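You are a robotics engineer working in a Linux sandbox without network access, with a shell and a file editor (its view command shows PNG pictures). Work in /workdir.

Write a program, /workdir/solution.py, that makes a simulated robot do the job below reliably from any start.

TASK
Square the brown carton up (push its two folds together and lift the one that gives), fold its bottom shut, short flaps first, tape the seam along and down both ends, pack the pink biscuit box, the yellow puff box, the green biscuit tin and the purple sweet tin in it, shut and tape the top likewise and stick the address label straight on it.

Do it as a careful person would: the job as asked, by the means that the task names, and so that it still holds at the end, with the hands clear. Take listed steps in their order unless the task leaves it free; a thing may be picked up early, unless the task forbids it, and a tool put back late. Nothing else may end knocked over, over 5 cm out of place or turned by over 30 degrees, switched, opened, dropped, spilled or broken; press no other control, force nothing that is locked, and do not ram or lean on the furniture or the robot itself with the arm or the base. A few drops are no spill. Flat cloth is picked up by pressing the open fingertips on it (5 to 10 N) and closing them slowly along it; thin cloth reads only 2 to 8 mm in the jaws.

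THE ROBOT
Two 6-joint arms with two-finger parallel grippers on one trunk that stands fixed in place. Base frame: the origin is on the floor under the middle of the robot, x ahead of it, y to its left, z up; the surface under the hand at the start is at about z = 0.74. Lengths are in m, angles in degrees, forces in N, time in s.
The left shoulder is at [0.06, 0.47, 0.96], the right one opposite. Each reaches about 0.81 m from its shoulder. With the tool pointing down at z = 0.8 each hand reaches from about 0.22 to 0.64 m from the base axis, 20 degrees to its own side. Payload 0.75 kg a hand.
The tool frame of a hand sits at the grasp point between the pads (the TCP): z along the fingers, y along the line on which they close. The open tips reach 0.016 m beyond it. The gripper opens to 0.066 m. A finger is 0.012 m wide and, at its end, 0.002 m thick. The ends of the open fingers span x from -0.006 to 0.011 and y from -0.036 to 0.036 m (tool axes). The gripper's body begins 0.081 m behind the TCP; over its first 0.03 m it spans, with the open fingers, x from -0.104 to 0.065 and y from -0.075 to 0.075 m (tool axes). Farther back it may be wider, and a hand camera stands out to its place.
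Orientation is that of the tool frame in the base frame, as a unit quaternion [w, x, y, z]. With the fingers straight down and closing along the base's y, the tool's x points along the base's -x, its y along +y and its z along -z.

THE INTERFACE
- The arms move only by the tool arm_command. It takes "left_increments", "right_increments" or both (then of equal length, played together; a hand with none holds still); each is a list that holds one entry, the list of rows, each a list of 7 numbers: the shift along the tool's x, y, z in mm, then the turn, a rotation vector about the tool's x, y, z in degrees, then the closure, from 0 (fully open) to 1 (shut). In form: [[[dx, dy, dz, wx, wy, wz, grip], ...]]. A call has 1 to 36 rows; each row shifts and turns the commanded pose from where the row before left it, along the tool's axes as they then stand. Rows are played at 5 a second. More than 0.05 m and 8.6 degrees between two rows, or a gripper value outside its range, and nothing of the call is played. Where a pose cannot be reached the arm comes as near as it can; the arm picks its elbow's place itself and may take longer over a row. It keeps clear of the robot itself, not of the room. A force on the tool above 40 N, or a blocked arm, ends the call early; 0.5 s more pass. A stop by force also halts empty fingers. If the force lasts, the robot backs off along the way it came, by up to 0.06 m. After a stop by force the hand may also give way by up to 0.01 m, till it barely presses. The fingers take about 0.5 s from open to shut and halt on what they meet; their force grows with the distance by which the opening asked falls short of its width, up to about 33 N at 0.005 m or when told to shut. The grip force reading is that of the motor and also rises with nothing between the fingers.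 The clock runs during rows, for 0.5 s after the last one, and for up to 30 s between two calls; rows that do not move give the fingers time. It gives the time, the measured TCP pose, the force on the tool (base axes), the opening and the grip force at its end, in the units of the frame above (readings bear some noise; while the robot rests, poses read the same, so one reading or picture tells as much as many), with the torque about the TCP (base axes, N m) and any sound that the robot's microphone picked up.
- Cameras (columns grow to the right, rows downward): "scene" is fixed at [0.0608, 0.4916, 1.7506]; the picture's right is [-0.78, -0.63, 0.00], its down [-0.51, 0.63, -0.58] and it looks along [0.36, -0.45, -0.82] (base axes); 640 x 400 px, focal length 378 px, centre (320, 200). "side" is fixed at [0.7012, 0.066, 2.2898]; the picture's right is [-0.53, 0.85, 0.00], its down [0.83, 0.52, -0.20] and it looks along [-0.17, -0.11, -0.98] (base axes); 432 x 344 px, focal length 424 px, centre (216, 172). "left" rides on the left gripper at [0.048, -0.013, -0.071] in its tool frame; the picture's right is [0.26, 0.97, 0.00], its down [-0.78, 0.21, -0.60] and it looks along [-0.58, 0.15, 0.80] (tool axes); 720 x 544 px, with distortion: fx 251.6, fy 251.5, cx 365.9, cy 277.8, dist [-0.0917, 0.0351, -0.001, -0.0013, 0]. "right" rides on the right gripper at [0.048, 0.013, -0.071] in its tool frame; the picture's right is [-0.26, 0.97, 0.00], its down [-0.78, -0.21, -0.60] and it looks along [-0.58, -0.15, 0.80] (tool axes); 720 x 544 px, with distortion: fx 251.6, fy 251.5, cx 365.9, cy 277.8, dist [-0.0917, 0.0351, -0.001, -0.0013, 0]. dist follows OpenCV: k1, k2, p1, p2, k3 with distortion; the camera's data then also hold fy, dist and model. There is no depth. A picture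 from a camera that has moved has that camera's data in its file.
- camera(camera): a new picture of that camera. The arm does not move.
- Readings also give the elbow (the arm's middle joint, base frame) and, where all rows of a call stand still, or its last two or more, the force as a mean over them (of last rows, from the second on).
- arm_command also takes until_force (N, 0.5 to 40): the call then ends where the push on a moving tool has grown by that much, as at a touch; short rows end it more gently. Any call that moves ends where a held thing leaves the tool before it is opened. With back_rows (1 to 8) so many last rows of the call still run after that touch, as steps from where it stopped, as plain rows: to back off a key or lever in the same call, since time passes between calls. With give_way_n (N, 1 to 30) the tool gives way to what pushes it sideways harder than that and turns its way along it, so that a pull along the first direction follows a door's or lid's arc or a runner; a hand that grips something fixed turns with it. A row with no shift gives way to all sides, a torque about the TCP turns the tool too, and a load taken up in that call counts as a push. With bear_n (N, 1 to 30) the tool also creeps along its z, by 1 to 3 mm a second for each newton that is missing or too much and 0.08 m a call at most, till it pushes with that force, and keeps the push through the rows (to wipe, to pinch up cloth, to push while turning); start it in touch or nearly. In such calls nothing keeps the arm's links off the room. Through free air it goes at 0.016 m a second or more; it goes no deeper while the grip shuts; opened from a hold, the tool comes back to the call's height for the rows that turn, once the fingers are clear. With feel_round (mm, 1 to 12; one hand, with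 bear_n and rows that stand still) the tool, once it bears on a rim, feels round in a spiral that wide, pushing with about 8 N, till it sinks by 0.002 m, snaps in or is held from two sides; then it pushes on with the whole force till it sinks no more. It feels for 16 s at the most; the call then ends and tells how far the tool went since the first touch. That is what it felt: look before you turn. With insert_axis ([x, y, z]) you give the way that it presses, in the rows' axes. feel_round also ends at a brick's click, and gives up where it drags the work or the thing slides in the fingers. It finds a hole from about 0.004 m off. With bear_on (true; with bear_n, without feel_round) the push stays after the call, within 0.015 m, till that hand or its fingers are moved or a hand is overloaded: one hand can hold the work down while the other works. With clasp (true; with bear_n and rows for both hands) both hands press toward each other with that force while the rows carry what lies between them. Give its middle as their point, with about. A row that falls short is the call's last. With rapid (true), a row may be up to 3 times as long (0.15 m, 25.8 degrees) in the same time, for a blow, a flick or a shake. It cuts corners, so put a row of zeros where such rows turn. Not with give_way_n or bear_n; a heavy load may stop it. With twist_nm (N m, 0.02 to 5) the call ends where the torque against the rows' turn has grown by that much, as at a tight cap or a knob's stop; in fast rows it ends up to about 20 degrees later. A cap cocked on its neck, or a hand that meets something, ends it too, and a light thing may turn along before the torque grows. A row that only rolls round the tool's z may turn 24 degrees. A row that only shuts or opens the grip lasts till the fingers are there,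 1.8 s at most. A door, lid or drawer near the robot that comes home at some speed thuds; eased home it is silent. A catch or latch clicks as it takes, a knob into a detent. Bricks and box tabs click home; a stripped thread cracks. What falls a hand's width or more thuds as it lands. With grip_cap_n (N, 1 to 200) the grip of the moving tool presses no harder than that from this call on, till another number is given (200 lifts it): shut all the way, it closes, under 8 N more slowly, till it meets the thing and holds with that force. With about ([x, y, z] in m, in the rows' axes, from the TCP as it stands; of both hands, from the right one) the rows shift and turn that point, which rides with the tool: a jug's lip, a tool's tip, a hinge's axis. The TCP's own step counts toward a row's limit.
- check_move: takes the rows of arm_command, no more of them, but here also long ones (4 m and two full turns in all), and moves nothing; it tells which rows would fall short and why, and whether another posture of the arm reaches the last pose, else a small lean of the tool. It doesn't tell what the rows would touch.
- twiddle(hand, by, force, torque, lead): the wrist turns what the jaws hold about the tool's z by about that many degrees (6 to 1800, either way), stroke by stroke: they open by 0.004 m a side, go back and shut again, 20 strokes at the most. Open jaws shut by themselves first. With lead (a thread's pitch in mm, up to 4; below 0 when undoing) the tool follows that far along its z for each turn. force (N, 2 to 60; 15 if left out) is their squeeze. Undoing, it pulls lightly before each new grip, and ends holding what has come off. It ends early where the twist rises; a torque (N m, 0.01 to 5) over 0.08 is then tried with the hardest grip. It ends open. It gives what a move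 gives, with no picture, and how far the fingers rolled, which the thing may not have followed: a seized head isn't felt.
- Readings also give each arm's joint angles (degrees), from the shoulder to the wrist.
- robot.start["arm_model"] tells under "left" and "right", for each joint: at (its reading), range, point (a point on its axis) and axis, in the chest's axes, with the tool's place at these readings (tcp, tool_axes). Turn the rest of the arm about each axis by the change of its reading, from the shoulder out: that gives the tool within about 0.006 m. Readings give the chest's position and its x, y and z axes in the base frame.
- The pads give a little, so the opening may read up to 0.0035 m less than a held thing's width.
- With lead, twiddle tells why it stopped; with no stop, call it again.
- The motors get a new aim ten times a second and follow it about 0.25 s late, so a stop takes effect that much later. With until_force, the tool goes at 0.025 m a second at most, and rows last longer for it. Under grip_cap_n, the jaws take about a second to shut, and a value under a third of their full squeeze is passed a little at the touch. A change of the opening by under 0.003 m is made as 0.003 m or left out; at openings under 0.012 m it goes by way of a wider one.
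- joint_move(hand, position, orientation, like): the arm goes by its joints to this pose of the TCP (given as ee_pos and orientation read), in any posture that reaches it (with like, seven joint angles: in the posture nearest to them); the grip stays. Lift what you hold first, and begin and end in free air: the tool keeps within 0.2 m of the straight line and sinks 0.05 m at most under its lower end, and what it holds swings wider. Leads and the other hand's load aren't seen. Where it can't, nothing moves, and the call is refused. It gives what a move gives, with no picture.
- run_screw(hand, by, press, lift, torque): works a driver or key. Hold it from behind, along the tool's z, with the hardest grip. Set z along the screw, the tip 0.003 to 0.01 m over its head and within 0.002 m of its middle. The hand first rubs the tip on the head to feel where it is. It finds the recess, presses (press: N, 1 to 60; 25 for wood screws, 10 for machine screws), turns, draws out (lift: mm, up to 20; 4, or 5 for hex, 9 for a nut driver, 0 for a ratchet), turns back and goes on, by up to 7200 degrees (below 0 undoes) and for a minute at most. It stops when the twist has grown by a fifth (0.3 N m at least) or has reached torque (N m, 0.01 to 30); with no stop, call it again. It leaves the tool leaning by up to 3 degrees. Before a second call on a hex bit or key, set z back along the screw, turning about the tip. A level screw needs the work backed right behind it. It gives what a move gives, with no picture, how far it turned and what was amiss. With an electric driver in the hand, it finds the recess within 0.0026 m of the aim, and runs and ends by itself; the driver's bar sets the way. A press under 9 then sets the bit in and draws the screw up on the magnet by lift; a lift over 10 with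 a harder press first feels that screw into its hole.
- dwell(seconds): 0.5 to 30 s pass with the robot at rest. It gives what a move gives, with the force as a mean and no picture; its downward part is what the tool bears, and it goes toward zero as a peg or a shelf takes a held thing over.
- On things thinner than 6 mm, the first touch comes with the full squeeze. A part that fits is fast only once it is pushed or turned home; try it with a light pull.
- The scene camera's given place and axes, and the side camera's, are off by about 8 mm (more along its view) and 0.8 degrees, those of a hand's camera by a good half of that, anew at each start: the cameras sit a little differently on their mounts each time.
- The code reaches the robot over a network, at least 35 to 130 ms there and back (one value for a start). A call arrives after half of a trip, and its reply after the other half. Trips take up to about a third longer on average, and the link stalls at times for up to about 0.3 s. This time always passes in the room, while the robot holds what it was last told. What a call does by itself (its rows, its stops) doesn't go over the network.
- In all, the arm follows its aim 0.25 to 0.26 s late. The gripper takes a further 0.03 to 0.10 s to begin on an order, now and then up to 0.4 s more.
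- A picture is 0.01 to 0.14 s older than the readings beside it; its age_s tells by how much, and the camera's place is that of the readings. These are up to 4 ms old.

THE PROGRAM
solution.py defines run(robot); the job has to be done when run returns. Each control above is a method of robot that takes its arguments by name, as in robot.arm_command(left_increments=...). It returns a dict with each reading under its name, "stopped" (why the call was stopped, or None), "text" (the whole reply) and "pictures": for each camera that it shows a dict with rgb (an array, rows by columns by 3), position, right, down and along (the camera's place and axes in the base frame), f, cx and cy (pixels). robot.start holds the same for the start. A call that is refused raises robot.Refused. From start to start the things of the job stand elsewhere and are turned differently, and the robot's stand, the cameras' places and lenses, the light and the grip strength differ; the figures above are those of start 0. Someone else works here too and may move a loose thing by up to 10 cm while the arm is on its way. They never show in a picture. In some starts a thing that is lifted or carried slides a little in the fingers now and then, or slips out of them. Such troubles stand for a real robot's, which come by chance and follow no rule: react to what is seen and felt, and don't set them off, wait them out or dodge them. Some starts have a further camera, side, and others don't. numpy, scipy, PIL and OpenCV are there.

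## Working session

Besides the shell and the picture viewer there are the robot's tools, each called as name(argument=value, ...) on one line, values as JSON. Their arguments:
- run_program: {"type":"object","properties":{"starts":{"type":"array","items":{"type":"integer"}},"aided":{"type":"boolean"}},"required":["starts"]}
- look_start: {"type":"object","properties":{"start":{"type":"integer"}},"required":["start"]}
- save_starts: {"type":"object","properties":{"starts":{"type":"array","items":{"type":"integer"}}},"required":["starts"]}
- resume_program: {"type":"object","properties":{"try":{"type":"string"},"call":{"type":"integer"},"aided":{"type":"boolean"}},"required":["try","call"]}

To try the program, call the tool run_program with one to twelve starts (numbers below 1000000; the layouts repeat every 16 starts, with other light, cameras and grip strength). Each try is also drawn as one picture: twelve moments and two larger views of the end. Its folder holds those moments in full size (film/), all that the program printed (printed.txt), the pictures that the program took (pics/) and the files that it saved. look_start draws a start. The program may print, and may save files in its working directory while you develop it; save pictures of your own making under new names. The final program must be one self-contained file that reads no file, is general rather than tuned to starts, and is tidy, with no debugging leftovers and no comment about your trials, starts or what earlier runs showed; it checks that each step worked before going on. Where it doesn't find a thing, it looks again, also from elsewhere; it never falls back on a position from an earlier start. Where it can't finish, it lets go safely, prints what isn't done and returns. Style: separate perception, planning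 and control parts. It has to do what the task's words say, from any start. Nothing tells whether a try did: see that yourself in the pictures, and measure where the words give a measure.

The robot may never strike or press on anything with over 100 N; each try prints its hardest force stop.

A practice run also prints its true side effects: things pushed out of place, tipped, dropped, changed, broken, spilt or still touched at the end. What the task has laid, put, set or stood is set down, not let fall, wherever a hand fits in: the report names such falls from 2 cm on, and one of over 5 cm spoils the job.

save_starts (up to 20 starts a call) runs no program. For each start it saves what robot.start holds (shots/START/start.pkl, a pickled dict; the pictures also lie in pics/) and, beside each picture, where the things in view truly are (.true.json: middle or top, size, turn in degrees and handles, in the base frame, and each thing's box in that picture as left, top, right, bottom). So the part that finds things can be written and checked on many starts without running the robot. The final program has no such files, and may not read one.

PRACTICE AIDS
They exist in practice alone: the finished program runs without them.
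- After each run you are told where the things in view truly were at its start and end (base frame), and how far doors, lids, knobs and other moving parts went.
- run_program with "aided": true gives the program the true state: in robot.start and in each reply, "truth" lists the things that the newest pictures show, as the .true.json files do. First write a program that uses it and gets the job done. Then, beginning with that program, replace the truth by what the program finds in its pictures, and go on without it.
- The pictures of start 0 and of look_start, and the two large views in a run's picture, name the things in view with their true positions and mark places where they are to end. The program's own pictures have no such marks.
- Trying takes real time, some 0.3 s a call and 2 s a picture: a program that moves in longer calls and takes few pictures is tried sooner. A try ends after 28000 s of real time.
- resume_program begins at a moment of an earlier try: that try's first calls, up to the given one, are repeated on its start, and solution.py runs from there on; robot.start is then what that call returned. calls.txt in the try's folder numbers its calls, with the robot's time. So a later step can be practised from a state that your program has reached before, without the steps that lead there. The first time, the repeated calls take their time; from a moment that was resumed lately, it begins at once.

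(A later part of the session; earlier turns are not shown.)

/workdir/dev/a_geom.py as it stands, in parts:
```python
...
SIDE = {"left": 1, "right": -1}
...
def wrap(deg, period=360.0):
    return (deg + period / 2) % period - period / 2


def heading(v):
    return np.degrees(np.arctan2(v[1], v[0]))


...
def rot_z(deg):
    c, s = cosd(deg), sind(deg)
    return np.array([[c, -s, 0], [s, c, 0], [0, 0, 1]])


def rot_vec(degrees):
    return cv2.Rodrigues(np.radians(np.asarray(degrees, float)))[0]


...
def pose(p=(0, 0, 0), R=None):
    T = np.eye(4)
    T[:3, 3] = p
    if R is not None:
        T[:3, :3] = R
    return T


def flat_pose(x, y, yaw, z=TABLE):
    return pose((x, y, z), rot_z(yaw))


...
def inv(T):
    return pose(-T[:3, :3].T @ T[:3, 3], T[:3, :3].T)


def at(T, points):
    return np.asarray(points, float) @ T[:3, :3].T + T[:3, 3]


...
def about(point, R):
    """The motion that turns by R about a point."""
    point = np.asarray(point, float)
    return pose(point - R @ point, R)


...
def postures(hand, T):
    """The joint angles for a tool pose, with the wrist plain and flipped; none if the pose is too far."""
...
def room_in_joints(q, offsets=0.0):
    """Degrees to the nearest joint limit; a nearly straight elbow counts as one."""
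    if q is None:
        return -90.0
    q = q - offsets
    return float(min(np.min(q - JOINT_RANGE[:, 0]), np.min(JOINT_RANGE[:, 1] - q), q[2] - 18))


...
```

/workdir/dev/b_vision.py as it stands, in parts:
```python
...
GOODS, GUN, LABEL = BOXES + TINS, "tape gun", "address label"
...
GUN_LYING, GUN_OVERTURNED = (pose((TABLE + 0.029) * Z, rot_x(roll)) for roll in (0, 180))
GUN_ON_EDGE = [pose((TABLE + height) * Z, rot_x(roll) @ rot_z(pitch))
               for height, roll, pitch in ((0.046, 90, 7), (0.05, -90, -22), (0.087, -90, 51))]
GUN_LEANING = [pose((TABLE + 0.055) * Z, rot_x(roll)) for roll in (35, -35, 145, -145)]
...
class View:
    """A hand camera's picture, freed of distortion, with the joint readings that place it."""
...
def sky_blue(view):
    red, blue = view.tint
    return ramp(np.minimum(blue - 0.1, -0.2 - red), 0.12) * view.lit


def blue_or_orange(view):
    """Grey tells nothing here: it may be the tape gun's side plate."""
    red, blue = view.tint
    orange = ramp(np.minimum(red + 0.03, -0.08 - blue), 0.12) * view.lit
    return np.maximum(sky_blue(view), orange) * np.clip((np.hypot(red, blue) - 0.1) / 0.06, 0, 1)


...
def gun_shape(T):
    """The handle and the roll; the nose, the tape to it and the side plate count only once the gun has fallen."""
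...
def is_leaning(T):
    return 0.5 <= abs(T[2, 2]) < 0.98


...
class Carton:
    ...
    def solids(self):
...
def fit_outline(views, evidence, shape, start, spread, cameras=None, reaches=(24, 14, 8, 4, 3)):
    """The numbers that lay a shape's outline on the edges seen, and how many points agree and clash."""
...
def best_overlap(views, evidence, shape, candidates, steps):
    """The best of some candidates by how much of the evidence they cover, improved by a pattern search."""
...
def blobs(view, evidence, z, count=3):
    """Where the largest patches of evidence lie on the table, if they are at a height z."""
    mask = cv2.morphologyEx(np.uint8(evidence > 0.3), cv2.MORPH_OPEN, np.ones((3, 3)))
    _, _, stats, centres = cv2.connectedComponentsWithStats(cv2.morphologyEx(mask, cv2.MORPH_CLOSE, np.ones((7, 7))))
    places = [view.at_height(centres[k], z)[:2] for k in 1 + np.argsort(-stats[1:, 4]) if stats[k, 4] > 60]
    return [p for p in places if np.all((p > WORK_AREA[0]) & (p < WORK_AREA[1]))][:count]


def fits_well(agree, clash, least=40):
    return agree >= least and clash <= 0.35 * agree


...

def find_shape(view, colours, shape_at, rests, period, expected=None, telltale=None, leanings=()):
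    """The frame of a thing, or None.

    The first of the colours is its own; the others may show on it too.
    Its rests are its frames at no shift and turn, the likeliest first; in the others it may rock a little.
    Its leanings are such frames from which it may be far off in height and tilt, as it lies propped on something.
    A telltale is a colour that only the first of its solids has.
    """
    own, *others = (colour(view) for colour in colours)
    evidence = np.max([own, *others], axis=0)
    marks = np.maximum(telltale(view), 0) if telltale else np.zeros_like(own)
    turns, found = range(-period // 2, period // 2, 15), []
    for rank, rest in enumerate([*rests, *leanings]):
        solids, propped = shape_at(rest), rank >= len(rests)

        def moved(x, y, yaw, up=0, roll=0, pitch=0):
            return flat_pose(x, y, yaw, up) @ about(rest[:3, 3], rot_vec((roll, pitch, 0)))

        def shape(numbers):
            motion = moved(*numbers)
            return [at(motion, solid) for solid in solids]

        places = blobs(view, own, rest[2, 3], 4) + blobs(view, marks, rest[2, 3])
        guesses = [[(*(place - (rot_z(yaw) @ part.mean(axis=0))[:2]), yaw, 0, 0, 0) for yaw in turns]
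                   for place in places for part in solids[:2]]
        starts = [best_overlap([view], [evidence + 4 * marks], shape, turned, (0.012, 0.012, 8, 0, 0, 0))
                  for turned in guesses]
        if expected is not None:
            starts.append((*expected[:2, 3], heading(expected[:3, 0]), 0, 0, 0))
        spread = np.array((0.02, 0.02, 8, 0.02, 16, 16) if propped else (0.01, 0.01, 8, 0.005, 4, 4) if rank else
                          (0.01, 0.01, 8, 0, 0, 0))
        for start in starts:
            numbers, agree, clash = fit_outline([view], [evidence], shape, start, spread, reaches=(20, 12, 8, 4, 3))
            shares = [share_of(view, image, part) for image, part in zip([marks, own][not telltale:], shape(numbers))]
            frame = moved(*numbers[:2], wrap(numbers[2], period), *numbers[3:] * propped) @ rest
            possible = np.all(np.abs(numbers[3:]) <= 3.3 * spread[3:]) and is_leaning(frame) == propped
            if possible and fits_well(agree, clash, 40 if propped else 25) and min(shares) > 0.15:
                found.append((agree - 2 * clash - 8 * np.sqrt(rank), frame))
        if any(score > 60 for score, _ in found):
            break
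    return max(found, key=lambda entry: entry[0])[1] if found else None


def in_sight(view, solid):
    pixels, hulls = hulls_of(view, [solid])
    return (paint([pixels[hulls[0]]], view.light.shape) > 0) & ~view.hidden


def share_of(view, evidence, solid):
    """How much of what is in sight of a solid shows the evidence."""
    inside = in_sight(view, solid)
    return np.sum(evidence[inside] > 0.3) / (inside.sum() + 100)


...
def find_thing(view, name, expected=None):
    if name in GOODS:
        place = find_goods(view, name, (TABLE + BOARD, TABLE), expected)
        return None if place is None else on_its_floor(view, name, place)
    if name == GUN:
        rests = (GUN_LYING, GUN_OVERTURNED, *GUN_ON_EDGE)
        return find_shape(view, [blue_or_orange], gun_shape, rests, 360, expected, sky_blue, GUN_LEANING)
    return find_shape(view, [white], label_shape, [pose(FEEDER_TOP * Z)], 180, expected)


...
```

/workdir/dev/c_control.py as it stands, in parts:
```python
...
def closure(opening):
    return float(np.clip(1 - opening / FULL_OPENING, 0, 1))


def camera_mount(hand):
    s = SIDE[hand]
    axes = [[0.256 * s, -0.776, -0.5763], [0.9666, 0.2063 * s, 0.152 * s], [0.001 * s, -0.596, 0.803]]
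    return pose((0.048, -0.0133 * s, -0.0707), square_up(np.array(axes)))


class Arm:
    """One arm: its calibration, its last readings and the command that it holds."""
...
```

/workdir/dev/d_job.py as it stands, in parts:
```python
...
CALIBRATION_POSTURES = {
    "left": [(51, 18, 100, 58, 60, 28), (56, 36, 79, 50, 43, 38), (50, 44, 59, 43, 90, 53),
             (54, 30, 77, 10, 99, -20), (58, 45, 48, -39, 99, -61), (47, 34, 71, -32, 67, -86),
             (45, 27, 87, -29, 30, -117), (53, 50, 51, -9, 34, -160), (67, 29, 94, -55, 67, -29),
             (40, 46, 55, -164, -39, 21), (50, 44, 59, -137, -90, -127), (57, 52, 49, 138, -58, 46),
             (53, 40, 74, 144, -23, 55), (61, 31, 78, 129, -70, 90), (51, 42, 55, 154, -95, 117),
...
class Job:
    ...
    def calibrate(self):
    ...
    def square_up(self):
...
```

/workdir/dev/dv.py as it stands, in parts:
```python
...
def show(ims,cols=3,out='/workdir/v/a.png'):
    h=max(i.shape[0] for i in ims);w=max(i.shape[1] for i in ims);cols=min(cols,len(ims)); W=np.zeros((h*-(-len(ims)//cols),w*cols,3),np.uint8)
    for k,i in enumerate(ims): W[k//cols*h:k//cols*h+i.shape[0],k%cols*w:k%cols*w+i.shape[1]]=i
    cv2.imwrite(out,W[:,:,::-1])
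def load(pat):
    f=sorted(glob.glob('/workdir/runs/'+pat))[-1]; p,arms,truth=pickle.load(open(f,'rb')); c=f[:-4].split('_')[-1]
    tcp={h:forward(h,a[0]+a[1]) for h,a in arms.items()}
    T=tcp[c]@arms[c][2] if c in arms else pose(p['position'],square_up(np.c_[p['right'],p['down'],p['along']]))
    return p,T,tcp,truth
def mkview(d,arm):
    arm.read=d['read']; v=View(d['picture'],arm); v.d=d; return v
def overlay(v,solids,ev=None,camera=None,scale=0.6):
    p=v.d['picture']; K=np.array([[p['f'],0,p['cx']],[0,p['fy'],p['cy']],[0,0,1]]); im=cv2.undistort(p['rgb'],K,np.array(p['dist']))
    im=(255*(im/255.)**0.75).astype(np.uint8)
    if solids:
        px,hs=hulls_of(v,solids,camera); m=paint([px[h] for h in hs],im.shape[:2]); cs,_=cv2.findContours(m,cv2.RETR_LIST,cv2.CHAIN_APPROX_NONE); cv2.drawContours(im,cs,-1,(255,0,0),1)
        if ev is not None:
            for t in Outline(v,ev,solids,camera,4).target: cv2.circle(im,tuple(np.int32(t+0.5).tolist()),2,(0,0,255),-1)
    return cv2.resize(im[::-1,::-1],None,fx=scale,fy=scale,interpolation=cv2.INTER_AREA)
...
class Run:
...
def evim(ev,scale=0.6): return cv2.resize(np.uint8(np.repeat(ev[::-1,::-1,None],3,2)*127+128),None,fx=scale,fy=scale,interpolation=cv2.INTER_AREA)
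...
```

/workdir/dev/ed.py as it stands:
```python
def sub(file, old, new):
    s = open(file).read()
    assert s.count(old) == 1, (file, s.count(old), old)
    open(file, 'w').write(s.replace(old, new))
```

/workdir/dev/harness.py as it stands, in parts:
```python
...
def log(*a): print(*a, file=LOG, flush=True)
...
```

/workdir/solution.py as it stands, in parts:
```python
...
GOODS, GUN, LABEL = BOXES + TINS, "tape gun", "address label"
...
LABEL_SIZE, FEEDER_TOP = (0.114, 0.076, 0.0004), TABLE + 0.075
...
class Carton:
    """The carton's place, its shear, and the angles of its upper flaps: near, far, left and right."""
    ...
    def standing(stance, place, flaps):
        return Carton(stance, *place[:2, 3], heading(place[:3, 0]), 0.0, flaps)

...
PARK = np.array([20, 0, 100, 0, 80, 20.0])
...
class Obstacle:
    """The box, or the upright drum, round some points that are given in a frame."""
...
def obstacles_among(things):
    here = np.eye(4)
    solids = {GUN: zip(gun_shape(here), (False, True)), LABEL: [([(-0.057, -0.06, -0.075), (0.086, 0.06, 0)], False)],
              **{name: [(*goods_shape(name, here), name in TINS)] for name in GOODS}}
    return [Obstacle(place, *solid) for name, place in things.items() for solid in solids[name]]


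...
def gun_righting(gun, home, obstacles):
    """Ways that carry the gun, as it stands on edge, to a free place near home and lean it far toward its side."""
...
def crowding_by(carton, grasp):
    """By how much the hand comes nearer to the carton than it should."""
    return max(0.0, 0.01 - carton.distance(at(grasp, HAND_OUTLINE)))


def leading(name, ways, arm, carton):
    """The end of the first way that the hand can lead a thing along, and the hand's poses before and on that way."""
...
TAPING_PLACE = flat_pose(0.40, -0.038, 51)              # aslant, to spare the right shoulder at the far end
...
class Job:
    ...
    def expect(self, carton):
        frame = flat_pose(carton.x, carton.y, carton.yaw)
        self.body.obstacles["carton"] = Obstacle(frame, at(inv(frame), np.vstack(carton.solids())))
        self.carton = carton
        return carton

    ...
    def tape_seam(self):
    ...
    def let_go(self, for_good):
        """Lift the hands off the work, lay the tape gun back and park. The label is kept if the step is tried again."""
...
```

```bash
cd /workdir/dev; cat > q43.py <<'E'
exec(open('/workdir/dev/dv.py').read())
import time
def offline(d):
    arms={h:Arm(h) for h in SIDE}; P=sorted((int(f.split('/')[-1].split('_')[0]),f) for f in glob.glob(d+'pics/*.png') if '/000_' not in f)
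    def view(f,near=None):
        h=f.split('_')[-1][:-4]; p=json.load(open(f[:-4]+'.json')); p['rgb']=cv2.imread(f)[:,:,::-1].copy()
        T=pose(p['position'],square_up(np.c_[p['right'],p['down'],p['along']]))@inv(camera_mount(h))
        qs=postures(h,T); a=arms[h]
        if near is None: q=max(qs,key=lambda q:room_in_joints(q,np.zeros(6))+(30 if q is qs[0] else 0))
        else: q=min(qs,key=lambda q:np.abs(wrap(q-near)).sum()); q=near+wrap(q-near)
        a.read=np.array(q,float); v=View(p,a); v.d={'picture':p}; return v
    vs=[view(f,np.array(q,float)) for (n,f),q in zip(P,CALIBRATION_POSTURES['left']+CALIBRATION_POSTURES['right'])]
    c=calibrate(vs); print(c.x,c.y,c.yaw,{h:a.offsets for h,a in arms.items()})
    return {n:view(f) for n,f in P if n>=284 and 'right' in f}
if __name__=='__main__':
    t=time.time(); V=offline('/workdir/runs/154_start348/'); print(time.time()-t)
    pickle.dump({n:(v.d['picture'],v.read) for n,v in V.items() if n<=369},open('v348.pkl','wb')); pickle.dump(next(iter(V.values())).arm.__dict__,open('a348.pkl','wb'))
    T=flat_pose(0.492,-0.329,-115,0)@GUN_ON_EDGE[1]
    T=flat_pose(0.492,-0.329,-115-heading(GUN_ON_EDGE[1][:3,0]),0)@GUN_ON_EDGE[1]
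    ims=[]
    for n in (324,328,334,337):
        v=V[n]; ev=blue_or_orange(v); ims+= [overlay(v,gun_shape(T),ev,scale=1)[150:450,100:500],evim(ev,1)[150:450,100:500]]
    show(ims,4)
E
python3 q43.py
```

```text
0.4169743766076788 -0.08127322079960662 -0.07683865174375083 {'left': array([ 0.847,  0.567, -0.295, -2.342,  0.914,  2.664]), 'right': array([-0.323, -0.388,  0.678,  0.188,  0.9  ,  1.992])}
4.989536762237549
```

View /workdir/v/a.png

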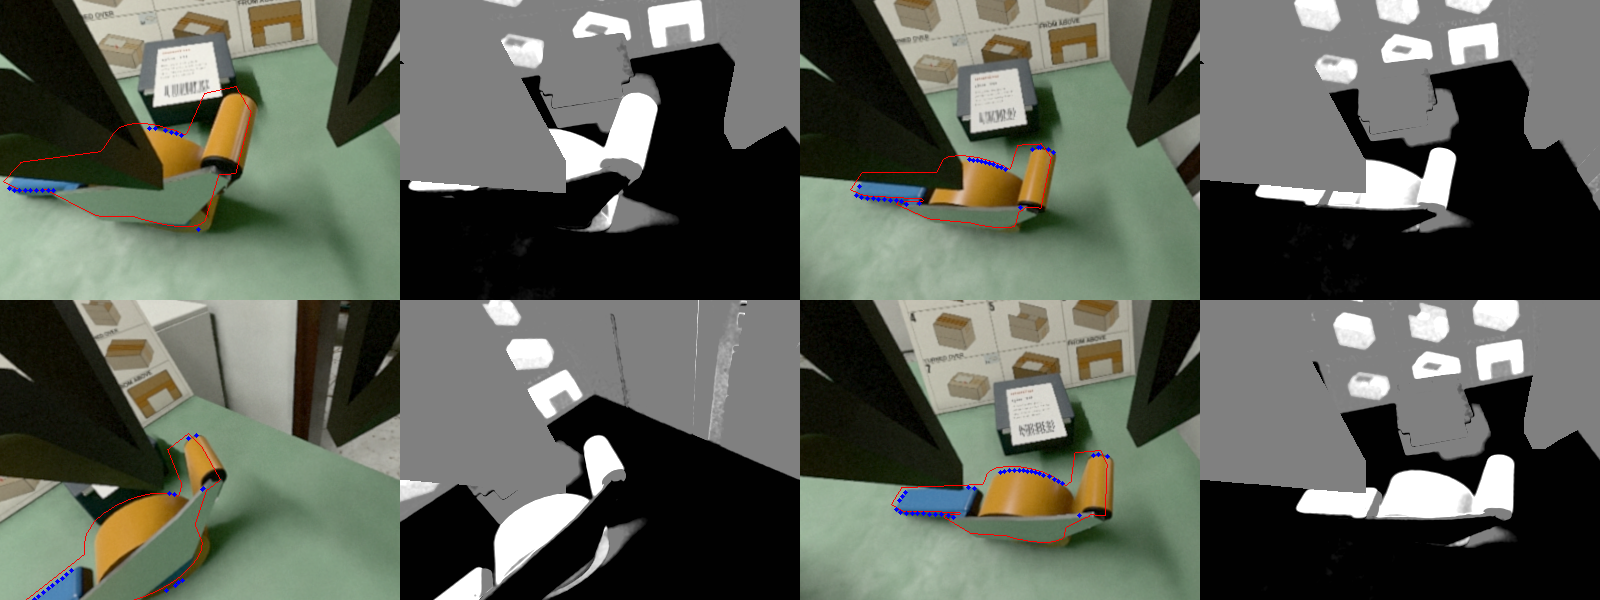

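```bash
cd /workdir/dev; cat q23.py; cat > q44.py <<'E'
exec(open('/workdir/dev/dv.py').read())
import time
a=Arm('right'); a.__dict__.update(pickle.load(open('a348.pkl','rb'))); V=pickle.load(open('v348.pkl','rb'))
TT=flat_pose(0.492,-0.329,-115-heading(GUN_ON_EDGE[1][:3,0]),0)@GUN_ON_EDGE[1]
def get(n): return mkview({'picture':V[n][0],'read':V[n][1]},a)
if __name__=='__main__':
  for n in V:
    if n<324: continue
    view=get(n); own=blue_or_orange(view); marks=np.maximum(sky_blue(view),0); rest=GUN_ON_EDGE[1]; solids=gun_shape(rest)
    def moved(x, y, yaw, up=0, roll=0, pitch=0): return flat_pose(x, y, yaw, up) @ about(rest[:3, 3], rot_vec((roll, pitch, 0)))
    def shape(k): return [at(moved(*k),s) for s in solids]
    spread=np.array((0.01, 0.01, 8, 0.005, 4, 4)); turns=range(-180,180,15); out=[]
    places = blobs(view, own, rest[2, 3], 4) + blobs(view, marks, rest[2, 3])
    for place in places:
      for part in solids[:2]:
        st=best_overlap([view],[own+4*marks],shape,[(*(place - (rot_z(yaw) @ part.mean(axis=0))[:2]), yaw, 0, 0, 0) for yaw in turns],(0.012, 0.012, 8, 0, 0, 0))
        if np.hypot(st[0]-0.492,st[1]+0.329)>0.05 or abs(wrap(st[2]+115))>30: continue
        k,ag,cl=fit_outline([view],[own],shape,st,spread,reaches=(20,12,8,4,3)); s=f'{st[:3]} plain {k[:3]} {ag}/{cl}'
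        k=st
        for _ in range(2):
            veil=cv2.dilate(np.uint8(in_sight(view,shape(k)[-1])),np.ones((11,11)))>0
            ev=np.where(veil,np.maximum(own,0),own)
            k,ag,cl=fit_outline([view],[ev],shape,st,spread,reaches=(20,12,8,4,3))
        out.append(s+f' veiled {k} {ag}/{cl} sh {share_of(view,marks,shape(k)[0]):.2f} {share_of(view,own,shape(k)[1]):.2f}')
    print(n,*out[:2],sep='\n   ')
E
python3 q44.py
```

```text
exec(open('dv.py').read())
import time
from collections import Counter
sets=pickle.load(open('gunset.pkl','rb')); mode=sys.argv[1]; runs={}; res=Counter(); t0=time.time(); out=[]
sel=[s for i,s in enumerate(sets) if (s[2] if mode=='f' else (not s[2] and i%3==0))]
if mode=='f':  # thin out repeats
    seen=Counter(); keep=[]
    for s in sel:
        seen[s[0]]+=1
        if (seen[s[0]]<=14 or s[0].startswith('123')) and s[0][:3] not in ('115','120'): keep.append(s)
    sel=keep
for d,n,fallen,t,c in sel:
    R=runs.get(d) or runs.setdefault(d,Run(d)); v=R.view(n)
    if c is not None and len(sys.argv)>2: v.in_the_way=[*v.in_the_way,*Carton(c[0],*c[1][:4],c[1][4:]).solids()]
    T=find_thing(v,GUN)
    if t is None and fallen:
        G=flat_pose(0.383,-0.366,-71,0)@GUN_OVERTURNED if n<520 else flat_pose(0.427,-0.351,8,0)@GUN_OVERTURNED if n<530 else flat_pose(0.40,-0.478,41,0)@GUN_ON_EDGE[1]
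        t=dict(centre=G[:3,3],handles=[at(G,(-0.094,-0.018,0))],tilt=np.degrees(np.arccos(G[2,2])),yaw=0)
    if T is None: r='none'
    elif t is None: r='?'
    else: r='ok' if np.linalg.norm(T[:3,3]-t['centre'])<0.025 and np.linalg.norm(at(T,(-0.094,-0.018,0))-t['handles'][0])<0.035 and abs(np.degrees(np.arccos(np.clip(T[2,2],-1,1)))-t['tilt'])<22 else 'WRONG'
    res[r]+=1; out.append((d,n,r,T,t))
    if r=='WRONG' or (r=='?' and fallen): print(d[:3],n,r,T[:3,3],round(heading(T[:3,0])),T[2,1:3].round(1),t and (t['centre'],t['yaw'],t['tilt']))
print(res,(time.time()-t0)/len(sel)); print('none:',[(d[:3],n) for d,n,r,_,_ in out if r=='none']); pickle.dump(out,open(f'gunout_{mode}.pkl','wb'))
if mode=='n': e=np.array([[*((T[:2,3]-t['centre'][:2])*1000),wrap(heading(T[:3,0])-t['yaw'])] for _,_,r,T,t in out if r=='ok']); print(e.mean(0),e.std(0))
324
328
   [   0.505   -0.338 -105.   ] plain [   0.504   -0.339 -106.87 ] 31/30 veiled [   0.504   -0.339 -107.037   -0.001    1.271   -0.47 ] 20/31 sh 0.79 0.64
   [   0.5     -0.346 -105.   ] plain [   0.504   -0.34  -106.87 ] 33/30 veiled [   0.503   -0.34  -106.986    0.       1.543   -0.587] 20/32 sh 0.80 0.65
331
   [   0.507   -0.34  -105.   ] plain [   0.508   -0.34  -106.259] 18/34 veiled [   0.504   -0.339 -107.876   -0.001    0.043   -0.784] 17/21 sh 0.41 0.63
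   [   0.5     -0.336 -111.   ] plain [   0.489   -0.331 -115.271] 34/17 veiled [   0.489   -0.331 -115.205   -0.002    0.838   -0.565] 33/2 sh 0.46 0.61
334
   [   0.503   -0.342 -105.   ] plain [   0.497   -0.341 -110.201] 42/69 veiled [   0.488   -0.337 -113.866   -0.002    1.507    0.681] 63/11 sh 0.73 0.45
   [  0.52  -0.33 -94.  ] plain [  0.531  -0.329 -91.53 ] 18/66 veiled [  0.52   -0.33  -95.955  -0.      0.315   0.201] 9/65 sh 0.64 0.47
337
   [   0.493   -0.339 -113.   ] plain [   0.486   -0.334 -115.163] 56/35 veiled [   0.486   -0.334 -115.197   -0.001   -0.021    0.152] 54/5 sh 0.67 0.61
   [   0.497   -0.339 -111.   ] plain [   0.486   -0.334 -115.167] 55/35 veiled [   0.487   -0.334 -115.169   -0.002   -0.053    0.208] 54/5 sh 0.67 0.61
340
   [   0.509   -0.338 -115.   ] plain [   0.492   -0.335 -118.575] 23/25 veiled [   0.488   -0.334 -115.917   -0.003   -0.925   -0.142] 27/3 sh 0.33 0.46
344
   [   0.502   -0.337 -109.   ] plain [   0.503   -0.337 -107.984] 36/35 veiled [   0.489   -0.33  -115.241   -0.003    0.463   -0.293] 48/14 sh 0.59 0.69
   [   0.504   -0.336 -109.   ] plain [   0.503   -0.337 -107.966] 35/34 veiled [   0.489   -0.33  -115.241   -0.003    0.321   -0.252] 48/14 sh 0.59 0.69
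347
   [   0.491   -0.334 -113.   ] plain [   0.487   -0.333 -115.719] 64/39 veiled [   0.487   -0.333 -115.718   -0.      -0.729    0.187] 64/9 sh 0.72 0.50
   [   0.489   -0.333 -115.   ] plain [   0.487   -0.333 -116.003] 64/39 veiled [   0.487   -0.333 -116.003   -0.      -0.999    0.001] 64/10 sh 0.72 0.50
350
   [   0.514   -0.346 -103.   ] plain [   0.512   -0.343 -103.794] 15/29 veiled [   0.513   -0.341 -104.286   -0.001   -0.091   -0.314] 14/17 sh 0.38 0.61
353
   [   0.491   -0.32  -116.   ] plain [   0.49    -0.323 -114.91 ] 45/28 veiled [   0.49    -0.326 -115.054   -0.001   -0.276    2.623] 42/19 sh 0.73 0.85
   [   0.485   -0.336 -116.   ] plain [   0.486   -0.334 -116.605] 52/40 veiled [   0.486   -0.335 -116.444   -0.001   -0.067   -1.546] 51/29 sh 0.66 0.89
356
   [   0.486   -0.335 -117.   ] plain [   0.486   -0.334 -116.671] 66/9 veiled [   0.486   -0.334 -116.671    0.      -1.017   -0.236] 66/9 sh 0.80 0.94
   [   0.485   -0.336 -116.   ] plain [   0.487   -0.334 -116.575] 65/9 veiled [   0.487   -0.334 -116.575    0.      -0.745   -0.187] 65/9 sh 0.80 0.94
360
   [   0.49    -0.336 -113.   ] plain [   0.485   -0.333 -116.154] 80/75 veiled [   0.485   -0.333 -116.175    0.001   -1.612   -0.543] 79/21 sh 0.73 0.76
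   [   0.49    -0.335 -113.   ] plain [   0.485   -0.333 -116.155] 80/75 veiled [   0.485   -0.333 -116.176    0.001   -1.613   -0.544] 79/21 sh 0.73 0.76
363
   [   0.488   -0.338 -113.   ] plain [   0.484   -0.335 -115.644] 64/36 veiled [   0.484   -0.335 -115.594    0.001   -1.998    0.507] 63/9 sh 0.73 0.83
   [   0.49    -0.337 -112.   ] plain [   0.485   -0.335 -115.455] 65/35 veiled [   0.485   -0.335 -115.404    0.      -1.849    0.702] 62/9 sh 0.73 0.84
366
   [   0.491   -0.334 -115.   ] plain [   0.487   -0.332 -115.299] 63/46 veiled [   0.487   -0.332 -115.291   -0.001   -0.729   -0.293] 61/10 sh 0.64 0.81
   [   0.489   -0.332 -115.   ] plain [   0.487   -0.332 -115.302] 61/44 veiled [   0.487   -0.332 -115.304   -0.001   -0.755   -0.298] 61/10 sh 0.64 0.81
369
   [   0.492   -0.336 -113.   ] plain [   0.485   -0.335 -116.28 ] 82/42 veiled [   0.485   -0.335 -116.239   -0.      -1.473   -0.034] 81/5 sh 0.82 0.55
   [   0.491   -0.336 -113.   ] plain [   0.485   -0.335 -116.322] 82/42 veiled [   0.485   -0.335 -116.282   -0.      -1.512   -0.066] 81/5 sh 0.82 0.55
```

```bash
cd /workdir/dev; PYTHONPATH=. python3 - <<'E'
from ed import sub
f='b_vision.py'
sub(f,'''def find_shape(view, colours, shape_at, rests, period, expected=None, telltale=None, leanings=()):''',
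'''def find_shape(view, colours, shape_at, rests, period, expected=None, telltale=None, leanings=(), mirroring=()):''')
sub(f,'''    A telltale is a colour that only the first of its solids has.
''','''    A telltale is a colour that only the first of its solids has.
    The mirroring rests are tried if nothing else fits: in them its last solid may show the colour of the table.
''')
sub(f,'''    turns, found = range(-period // 2, period // 2, 15), []
    for rank, rest in enumerate([*rests, *leanings]):
        solids, propped = shape_at(rest), rank >= len(rests)
''','''    turns, plain, found = range(-period // 2, period // 2, 15), [*rests, *leanings], []
    for rank, rest in enumerate([*plain, *mirroring]):
        solids, propped = shape_at(rest), is_leaning(rest)
''')
sub(f,'''        for start in starts:
            numbers, agree, clash = fit_outline([view], [evidence], shape, start, spread, reaches=(20, 12, 8, 4, 3))
            shares =''','''        for start in starts:
            fit = partial(fit_outline, [view], shape=shape, start=start, spread=spread, reaches=(20, 12, 8, 4, 3))
            numbers, agree, clash = fit([evidence])
            for _ in range(2 if rank >= len(plain) else 0):
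                mirror = cv2.dilate(np.uint8(in_sight(view, shape(numbers)[-1])), np.ones((11, 11))) > 0
                numbers, agree, clash = fit([np.where(mirror, np.maximum(evidence, 0), evidence)])
            shares =''')
sub(f,'''            if possible and fits_well(agree, clash, 40 if propped else 25) and min(shares) > 0.15:''',
'''            if possible and fits_well(agree, clash, 25 if rank < len(rests) else 40) and min(shares) > 0.15:''')
sub(f,'''        if any(score > 60 for score, _ in found):
            break
    return max(found''','''        if any(score > 60 for score, _ in found) or (found and rank == len(plain) - 1):
            break
    return max(found''')
sub(f,'''expected, sky_blue, GUN_LEANING)''','''expected, sky_blue, GUN_LEANING, GUN_ON_EDGE)''')
E
grep -n "find_shape(" *.py | grep -v "^final\|^q\|^x\|^e"; grep -n "partial" a_geom.py | head -2
cat > q45.py <<'E'
exec(open('q44.py').read().split("if __name__")[0])
for n in V:
    t=time.time(); T=find_thing(get(n),GUN); print(n,None if T is None else (T[:3,3],round(heading(T[:3,0])),T[2,:3].round(2)),f'{time.time()-t:.1f}s',flush=True)
E
cat > q46.py <<'E'
exec(open('dv.py').read())
import time
from collections import Counter
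sets=pickle.load(open('gunset.pkl','rb')); runs={}; res=Counter(); seen=Counter()
def old(v): return find_shape(v,[blue_or_orange],gun_shape,(GUN_LYING,GUN_OVERTURNED,*GUN_ON_EDGE),360,None,sky_blue,GUN_LEANING)
t0=time.time()
for d,n,fallen,t,c in sets:
    if time.time()-t0>200: print('cut at',d); break
    if fallen:
        seen[d]+=1
        if seen[d]>8: continue
    R=runs.get(d) or runs.setdefault(d,Run(d)); v=R.view(n)
    if old(v) is not None: res['same']+=1; continue
    T=find_thing(v,GUN); res['none' if T is None else 'new']+=1
    if T is not None: print(d,n,T[:3,3],round(heading(T[:3,0])),T[2,:3].round(2),t and (t['centre'],t['yaw'],t['tilt']),flush=True)
print(res,len(sets))
E
(OMP_NUM_THREADS=1 python3 q46.py > q46.txt 2>&1 &) ; OMP_NUM_THREADS=1 python3 q45.py; for r in 134 147 150 154; do for d in /workdir/runs/${r}_start*; do stat -c '%y' $d/solution.py $d/film.png | cut -c12-19 | tr '\n' ' '; echo; done | sed -n '1p;$p' | tr '\n' '|'; echo $r; done; stat -c '%y %n' final_1*.py
```

```text
b_vision.py:438:def find_shape(view, colours, shape_at, rests, period, expected=None, telltale=None, leanings=(), mirroring=()):
b_vision.py:556:        return find_shape(view, [blue_or_orange], gun_shape, rests, 360, expected, sky_blue, GUN_LEANING, GUN_ON_EDGE)
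b_vision.py:557:    return find_shape(view, [white], label_shape, [pose(FEEDER_TOP * Z)], 180, expected)
d_job.py:708:            stuck = find_shape(view, [white], label_shape, [pose((rim[2, 3] + 0.002) * Z)], 180)
11:from functools import partial
284 None 3.7s
287 (array([ 0.406, -0.423,  0.769]), 10, array([0., 0., 1.])) 2.2s
292 (array([ 0.395, -0.421,  0.769]), 9, array([0., 0., 1.])) 0.2s
324 None 3.3s
328 None 3.1s
331 None 3.2s
334 (array([ 0.486, -0.336,  0.79 ]), -116, array([ 0.37, -0.93,  0.  ])) 3.3s
337 (array([ 0.486, -0.334,  0.79 ]), -115, array([ 0.37, -0.93,  0.  ])) 3.2s
340 None 3.1s
344 (array([ 0.489, -0.33 ,  0.79 ]), -115, array([ 0.37, -0.93,  0.  ])) 3.1s
347 (array([ 0.487, -0.333,  0.79 ]), -116, array([ 0.37, -0.93,  0.  ])) 3.9s
350 None 3.0s
353 None 2.5s
356 (array([ 0.486, -0.334,  0.79 ]), -117, array([ 0.37, -0.93,  0.  ])) 1.8s
360 (array([ 0.485, -0.333,  0.79 ]), -116, array([ 0.37, -0.93,  0.  ])) 3.1s
363 (array([ 0.484, -0.335,  0.79 ]), -116, array([ 0.37, -0.93,  0.  ])) 2.9s
366 (array([ 0.487, -0.332,  0.79 ]), -115, array([ 0.37, -0.93,  0.  ])) 2.8s
369 (array([ 0.485, -0.335,  0.79 ]), -116, array([ 0.37, -0.93,  0.  ])) 2.8s
13:18:03 00:00:00 |13:18:02 00:00:00 |134
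18:51:27 00:00:00 |18:49:49 00:00:00 |147
21:56:07 00:00:00 |21:56:34 00:00:00 |150
00:10:43 00:00:00 |00:10:43 00:00:00 |154
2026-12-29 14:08:56.182880958 +0000 final_134.py
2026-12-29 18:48:35.913595458 +0000 final_147.py
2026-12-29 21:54:19.015997347 +0000 final_150.py
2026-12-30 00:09:22.965759674 +0000 final_154.py
```

```bash
cd /workdir/dev; cat > q47.py <<'E'
exec(open('q44.py').read().split("if __name__")[0])
for n in (334,337):
    gun=find_thing(get(n),GUN); home=flat_pose(0.40,-0.422,10,0)@GUN_LYING; L=flat_pose(0.619,-0.403,-3,FEEDER_TOP)
    c=Carton.standing('bottom up',flat_pose(0.373,-0.013,58),(45,45,95,95)); fr=flat_pose(c.x,c.y,c.yaw); co=Obstacle(fr,at(inv(fr),np.vstack(c.solids())))
    ways=gun_righting(gun,home,[co,*obstacles_among({LABEL:L})]); a.aim=PARK
    end,before,poses=leading(GUN,ways,a,co); print(n,end[:3,3],round(heading(end[:3,0])),end[2,:3],len(poses),[round(crowding_by(co,p),3) for p in poses])
E
OMP_NUM_THREADS=1 python3 q47.py; ./mk final; python3 /tmp/lint.py | head -2; awk 'length>120' ../solution.py; for i in $(seq 100); do grep -q Counter q46.txt && break; sleep 2; done; cat q46.txt
```

```text
334 [ 0.384 -0.345  0.794] -168 [ 0.215 -0.532  0.819] 11 [0.0, 0.0, 0.0, 0.0, 0.0, 0.0, 0.0, 0.0, 0.0, 0.0, 0.0]
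337 [ 0.384 -0.345  0.794] -168 [ 0.215 -0.532  0.819] 11 [0.0, 0.0, 0.0, 0.0, 0.0, 0.0, 0.0, 0.0, 0.0, 0.0, 0.0]
unused top-level: []
undefined: []
cut at 112_start131
Counter({'same': 165, 'none': 13}) 443
```

```bash
cd /workdir/runs; ls -d *_start* | sed 's/.*_start//' | sort -n | uniq -d | tail -8 | tr '\n' ' '; echo; ls -d *_start226 *_start406 *_start408 *_start211 *_start230 2>/dev/null | tr '\n' ' '; echo; for r in 134 135 136 147 150 154; do d=$(ls -d ${r}_start* | head -1); echo $r $(ls -d ${r}_start* | wc -l) $(stat -c '%y' $d/solution.py | cut -c12-19) $(stat -c '%z' ${r}_start*/ | cut -c12-19 | sort | sed -n '1p;$p') $(wc -l ${r}_start*/calls.txt | sort -n | tail -2 | head -1); done; cd ../dev; sed -n 1,200p harness.py | grep -n "RESUME" -A12 | head -70
```

```text
221 226 227 322 325 327 328 406 
123_start211 124_start211 125_start211 126_start211 127_start226 127_start230 135_start406 135_start408 137_start406 138_start406 139_start406 140_start406 141_start406 142_start406 143_start406 144_start406 145_start406 151_start226 152_start226 153_start226 
134 10 13:18:03 14:00:03 14:03:36 574 134_start308/calls.txt
135 2 14:10:20 14:46:01 14:48:36 896 135_start408/calls.txt
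136 10 14:54:11 15:20:27 15:21:23 559 136_start317/calls.txt
147 10 18:51:27 19:41:44 20:32:19 1010 147_start322/calls.txt
150 10 21:56:07 22:31:11 22:39:36 637 150_start339/calls.txt
154 10 00:10:43 00:38:04 01:14:54 850 154_start342/calls.txt
110:STEP = [0]; RESUME = None; STOP = None; FIRST = None; TRIES = 4; EXPERIMENT = None
111-final_run = run
112-def run(robot):
113-    global TAP, JOB
114-    TAP = Tap(robot); _spy_vision(); _spy_job(); JOB = Job(TAP); first = 0
115:    if RESUME:
116:        TAP.n, first, state, truth = pickle.load(open(RESUME, 'rb')); TAP.truth = {**truth, **TAP.truth}; old = revive(state)
117-        JOB.body.__dict__.update({k: v for k, v in vars(old.body).items() if k != 'robot'})
118-        JOB.__dict__.update({k: v for k, v in vars(old).items() if k not in ('body', 'left', 'right')}); JOB.left, JOB.right = JOB.body.arms.values()
119-        if len(JOB.right.held): JOB.right.held = GUN_OUTLINE if len(JOB.right.held) > 8 else LABEL_OUTLINE
120-    try:
121-        if EXPERIMENT: EXPERIMENT(JOB)
122-        else:
123-            steps = JOB.steps(); every = Job.steps; count = {}
124-            def numbered(i, what, step):
125-                def f():
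126-                    STEP[0] = i; count[i] = count.get(i, 0) + 1; log(f'== {i} {what}')
127-                    if count[i] > TRIES: raise SystemExit
128-                    return step()
```

```bash
cd /workdir/dev; cp ../solution.py final_155.py; diff final_154.py final_155.py; cat > q48.py <<'E'
src=open('q43.py').read().split("if __name__")[0].replace("return {n:view(f) for n,f in P if n>=284 and 'right' in f}","return arms,{n:view(f) for n,f in P if 125<n<140 or n in (287,292)}")
exec(src)
arms,V=offline('/workdir/runs/154_start348/'); things={}
for n,v in V.items():
    for name in (GOODS if v.arm.hand=='left' else (GUN,LABEL)):
        if name not in things or n==287 and name==GUN:
            T=find_thing(v,name)
            if T is not None: things[name]=T
print({k:(T[:3,3],round(heading(T[:3,0]))) for k,T in things.items()})
pickle.dump(({h:{k:getattr(a,k) for k in ('offsets','mount','cast','blind')} for h,a in arms.items()},things),open('s348.pkl','wb'))
E
python3 q48.py; cat > e_t155.py <<'E'
FILM=('lead',)
def EXPERIMENT(j):
    A,things=pickle.load(open('/workdir/dev/s348.pkl','rb'))
    for h,a in j.body.arms.items():
        a.__dict__.update(A[h]); a.aim,a.synced=a.joints,False; a.grip=closure(a.width); log(h,a.pose[:3,3],a.width)
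    j.things=things; j.surveyed=dict(things); j.gun_home=things[GUN]; j.lane_tried=True
    j.body.obstacles["leaflet"] = Obstacle(things[LABEL], [(0.11, -0.4, -0.1), (0.4, 0.25, 0.2)])
    j.expect(Carton.standing('bottom up',TAPING_PLACE,(90,90,95,95)))
    for k in range(2):
        try: j.tape_seam(); print('taped'); break
        except Trouble as t:
            print('Trouble',t)
            with suppress(Trouble): j.let_go(False)
E
./mk e_t155.py; python3 -c "import ast;ast.parse(open('/workdir/solution.py').read())"; sed -n '/^class Body/,/def note/p' c_control.py; grep -n "^def closure" -A3 *.py | grep -v final | head; sed -n 128,150p harness.py
```

```text
637c637
< def find_shape(view, colours, shape_at, rests, period, expected=None, telltale=None, leanings=()):
---
> def find_shape(view, colours, shape_at, rests, period, expected=None, telltale=None, leanings=(), mirroring=()):
643a644
>     The mirroring rests are tried if nothing else fits: in them its last solid may show the colour of the table.
648,650c649,651
<     turns, found = range(-period // 2, period // 2, 15), []
<     for rank, rest in enumerate([*rests, *leanings]):
<         solids, propped = shape_at(rest), rank >= len(rests)
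---
>     turns, plain, found = range(-period // 2, period // 2, 15), [*rests, *leanings], []
>     for rank, rest in enumerate([*plain, *mirroring]):
>         solids, propped = shape_at(rest), is_leaning(rest)
669c670,674
<             numbers, agree, clash = fit_outline([view], [evidence], shape, start, spread, reaches=(20, 12, 8, 4, 3))
---
>             fit = partial(fit_outline, [view], shape=shape, start=start, spread=spread, reaches=(20, 12, 8, 4, 3))
>             numbers, agree, clash = fit([evidence])
>             for _ in range(2 if rank >= len(plain) else 0):
>                 mirror = cv2.dilate(np.uint8(in_sight(view, shape(numbers)[-1])), np.ones((11, 11))) > 0
>                 numbers, agree, clash = fit([np.where(mirror, np.maximum(evidence, 0), evidence)])
673c678
<             if possible and fits_well(agree, clash, 40 if propped else 25) and min(shares) > 0.15:
---
>             if possible and fits_well(agree, clash, 25 if rank < len(rests) else 40) and min(shares) > 0.15:
675c680
<         if any(score > 60 for score, _ in found):
---
>         if any(score > 60 for score, _ in found) or (found and rank == len(plain) - 1):
750c755
<         return find_shape(view, [blue_or_orange], gun_shape, rests, 360, expected, sky_blue, GUN_LEANING)
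---
>         return find_shape(view, [blue_or_orange], gun_shape, rests, 360, expected, sky_blue, GUN_LEANING, GUN_ON_EDGE)
0.4169743766076788 -0.08127322079960662 -0.07683865174375083 {'left': array([ 0.847,  0.567, -0.295, -2.342,  0.914,  2.664]), 'right': array([-0.323, -0.388,  0.678,  0.188,  0.9  ,  1.992])}
{'pink biscuit box': (array([0.317, 0.373, 0.784]), -39), 'yellow puff box': (array([0.376, 0.449, 0.784]), -39), 'green biscuit tin': (array([0.4  , 0.306, 0.785]), 0), 'purple sweet tin': (array([0.461, 0.381, 0.785]), 0), 'tape gun': (array([ 0.406, -0.423,  0.769]), 10), 'address label': (array([ 0.613, -0.406,  0.815]), -3)}
class Body:
    """Both arms and the link to the robot."""

    def __init__(self, robot):
        self.robot = robot
        self.arms = {hand: Arm(hand) for hand in SIDE}
        self.obstacles = {}
        self.note(robot.start)

    def note(self, reply):
c_control.py:19:def closure(opening):
c_control.py-20-    return float(np.clip(1 - opening / FULL_OPENING, 0, 1))
c_control.py-21-
c_control.py-22-
--
--
--
--
--
                    return step()
                return what, f
            JOB.steps = lambda: [numbered(i, *s) for i, s in enumerate(steps)][first if FIRST is None else FIRST:STOP]
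            real = Job; js = JOB.steps; del JOB.__dict__['steps']; real.steps = lambda s: js(); new = Job.__new__; Job.__init__ = lambda s, r: None; Job.__new__ = lambda c, *a: JOB
            final_run(TAP)
    except SystemExit: log('gave up')
    except Exception: log(traceback.format_exc()); print('EXC')
    log('end', TAP.n, TAP.clock, true_carton()); T = TAP.truth
    if T.get('address label', {}).get('centre', [0, 0, 0])[2] > 0.83 and JOB.carton: log('label', wrap(T['address label']['yaw'] - T['brown carton']['yaw'], 90), (at(inv(JOB.carton.rim), T['address label']['centre']) * 1000).round(), 'gun', true_thing(GUN))
    pickle.dump((REC, VIEWS), open('rec.pkl', 'wb')); save('end')
```

resume_program(try="154_start348", call=281, aided=true)

```text
start 348: the program ran to its end; ended at 671 s after 150 calls; force stops 0; side effects: none; picture: runs/155_start348/film.png
truly, at the start (base frame, m): brown carton middle [0.423, -0.004, 0.742], turned -90.0 degrees; pink biscuit box middle [0.319, 0.374, 0.766], turned -38.0 degrees; brown carton inside top [0.381, -0.004, 0.818], turned -90.0 degrees; yellow puff box middle [0.378, 0.449, 0.766], turned -38.0 degrees; green biscuit tin middle [0.403, 0.307, 0.766], turned -38.0 degrees; purple sweet tin middle [0.463, 0.382, 0.766], turned -38.0 degrees; address label middle [0.619, -0.403, 0.815], turned -93.0 degrees; order board middle [0.384, 0.383, 0.744], turned -38.0 degrees; brown carton front bottom flap middle [0.336, -0.004, 0.742], turned to 0.0 degrees (shut 90.0, open 0.0); brown carton left bottom flap middle [0.34, 0.031, 0.748], turned to 0.0 degrees (shut 90.0, open 0.0); brown carton left wall middle [0.423, 0.031, 0.748], turned to 2.0 degrees (shut 90.0, open 0.0); brown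 carton back bottom flap middle [0.336, -0.154, 0.751], turned to 0.0 degrees (shut 90.0, open 0.0); brown carton back wall middle [0.422, -0.154, 0.751], turned to 178.0 degrees (shut 90.0, open 0.0); brown carton left top flap middle [0.505, 0.031, 0.748], turned to 0.0 degrees (shut 90.0, open 0.0); brown carton front top flap middle [0.509, -0.004, 0.742], turned to 0.0 degrees (shut 90.0, open 0.0); brown carton back top flap middle [0.509, -0.154, 0.751], turned to 0.0 degrees (shut 90.0, open 0.0)
truly, at the end (base frame, m): brown carton middle [0.354, -0.095, 0.864], turned -38.0 degrees; pink biscuit box middle [0.319, 0.374, 0.766], turned -38.0 degrees; brown carton inside top [0.401, -0.035, 0.906], turned -38.0 degrees; yellow puff box middle [0.378, 0.449, 0.766], turned -38.0 degrees; green biscuit tin middle [0.403, 0.307, 0.766], turned -38.0 degrees; purple sweet tin middle [0.463, 0.382, 0.766], turned -38.0 degrees; address label middle [0.619, -0.403, 0.815], turned -93.0 degrees; brown carton left bottom flap middle [0.344, 0.007, 0.904], turned to 96.2 degrees (shut 90.0, open 0.0); brown carton right bottom flap middle [0.463, -0.081, 0.903], turned to 98.4 degrees (shut 90.0, open 0.0); brown carton left wall middle [0.315, 0.032, 0.864], turned to 87.4 degrees (shut 90.0, open 0.0); brown carton right wall middle [0.492, -0.105, 0.864], turned to 87.4 degrees (shut 90.0, open 0.0); brown carton front bottom flap middle [0.377, -0.065, 0.912], turned to 90.4 degrees (shut 90.0, open 0.0); brown carton back bottom flap middle [0.429, -0.008, 0.912], turned to 90.5 degrees (shut 90.0, open 0.0); brown carton back wall middle [0.453, 0.022, 0.864], turned to 92.6 degrees (shut 90.0, open 0.0); brown carton left top flap middle [0.315, 0.032,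 0.782], turned to -0.0 degrees (shut 90.0, open 0.0); brown carton right top flap middle [0.491, -0.105, 0.782], turned to 1.3 degrees (shut 90.0, open 0.0)
truly, parts that move: brown carton front bottom flap turns from 90 (shut) to 0 (open) degrees: 0 at the start, -0.1 to 90.5 on the way, 90.4 at the end; brown carton left bottom flap turns from 90 (shut) to 0 (open) degrees: 0 at the start, 0 to 168.1 on the way, 96.2 at the end; brown carton left wall turns from 90 (shut) to 0 (open) degrees: 2 at the start, 2 to 135 on the way, 87.4 at the end; brown carton back bottom flap turns from 90 (shut) to 0 (open) degrees: 0 at the start, 0 to 90.5 on the way, 90.5 at the end; brown carton back wall turns from 90 (shut) to 0 (open) degrees: 178 at the start, 45 to 178 on the way, 92.6 at the end; brown carton left top flap turns from 90 (shut) to 0 (open) degrees: 0 at the start, 0 to 0 on the way, -0 at the end; brown carton front top flap turns from 90 (shut) to 0 (open) degrees: 0 at the start, -0.9 to 1.5 on the way, 1 at the end; brown carton back top flap turns from 90 (shut) to 0 (open) degrees: 0 at the start, -0.1 to 3.7 on the way, 0.2 at the end
taped
```

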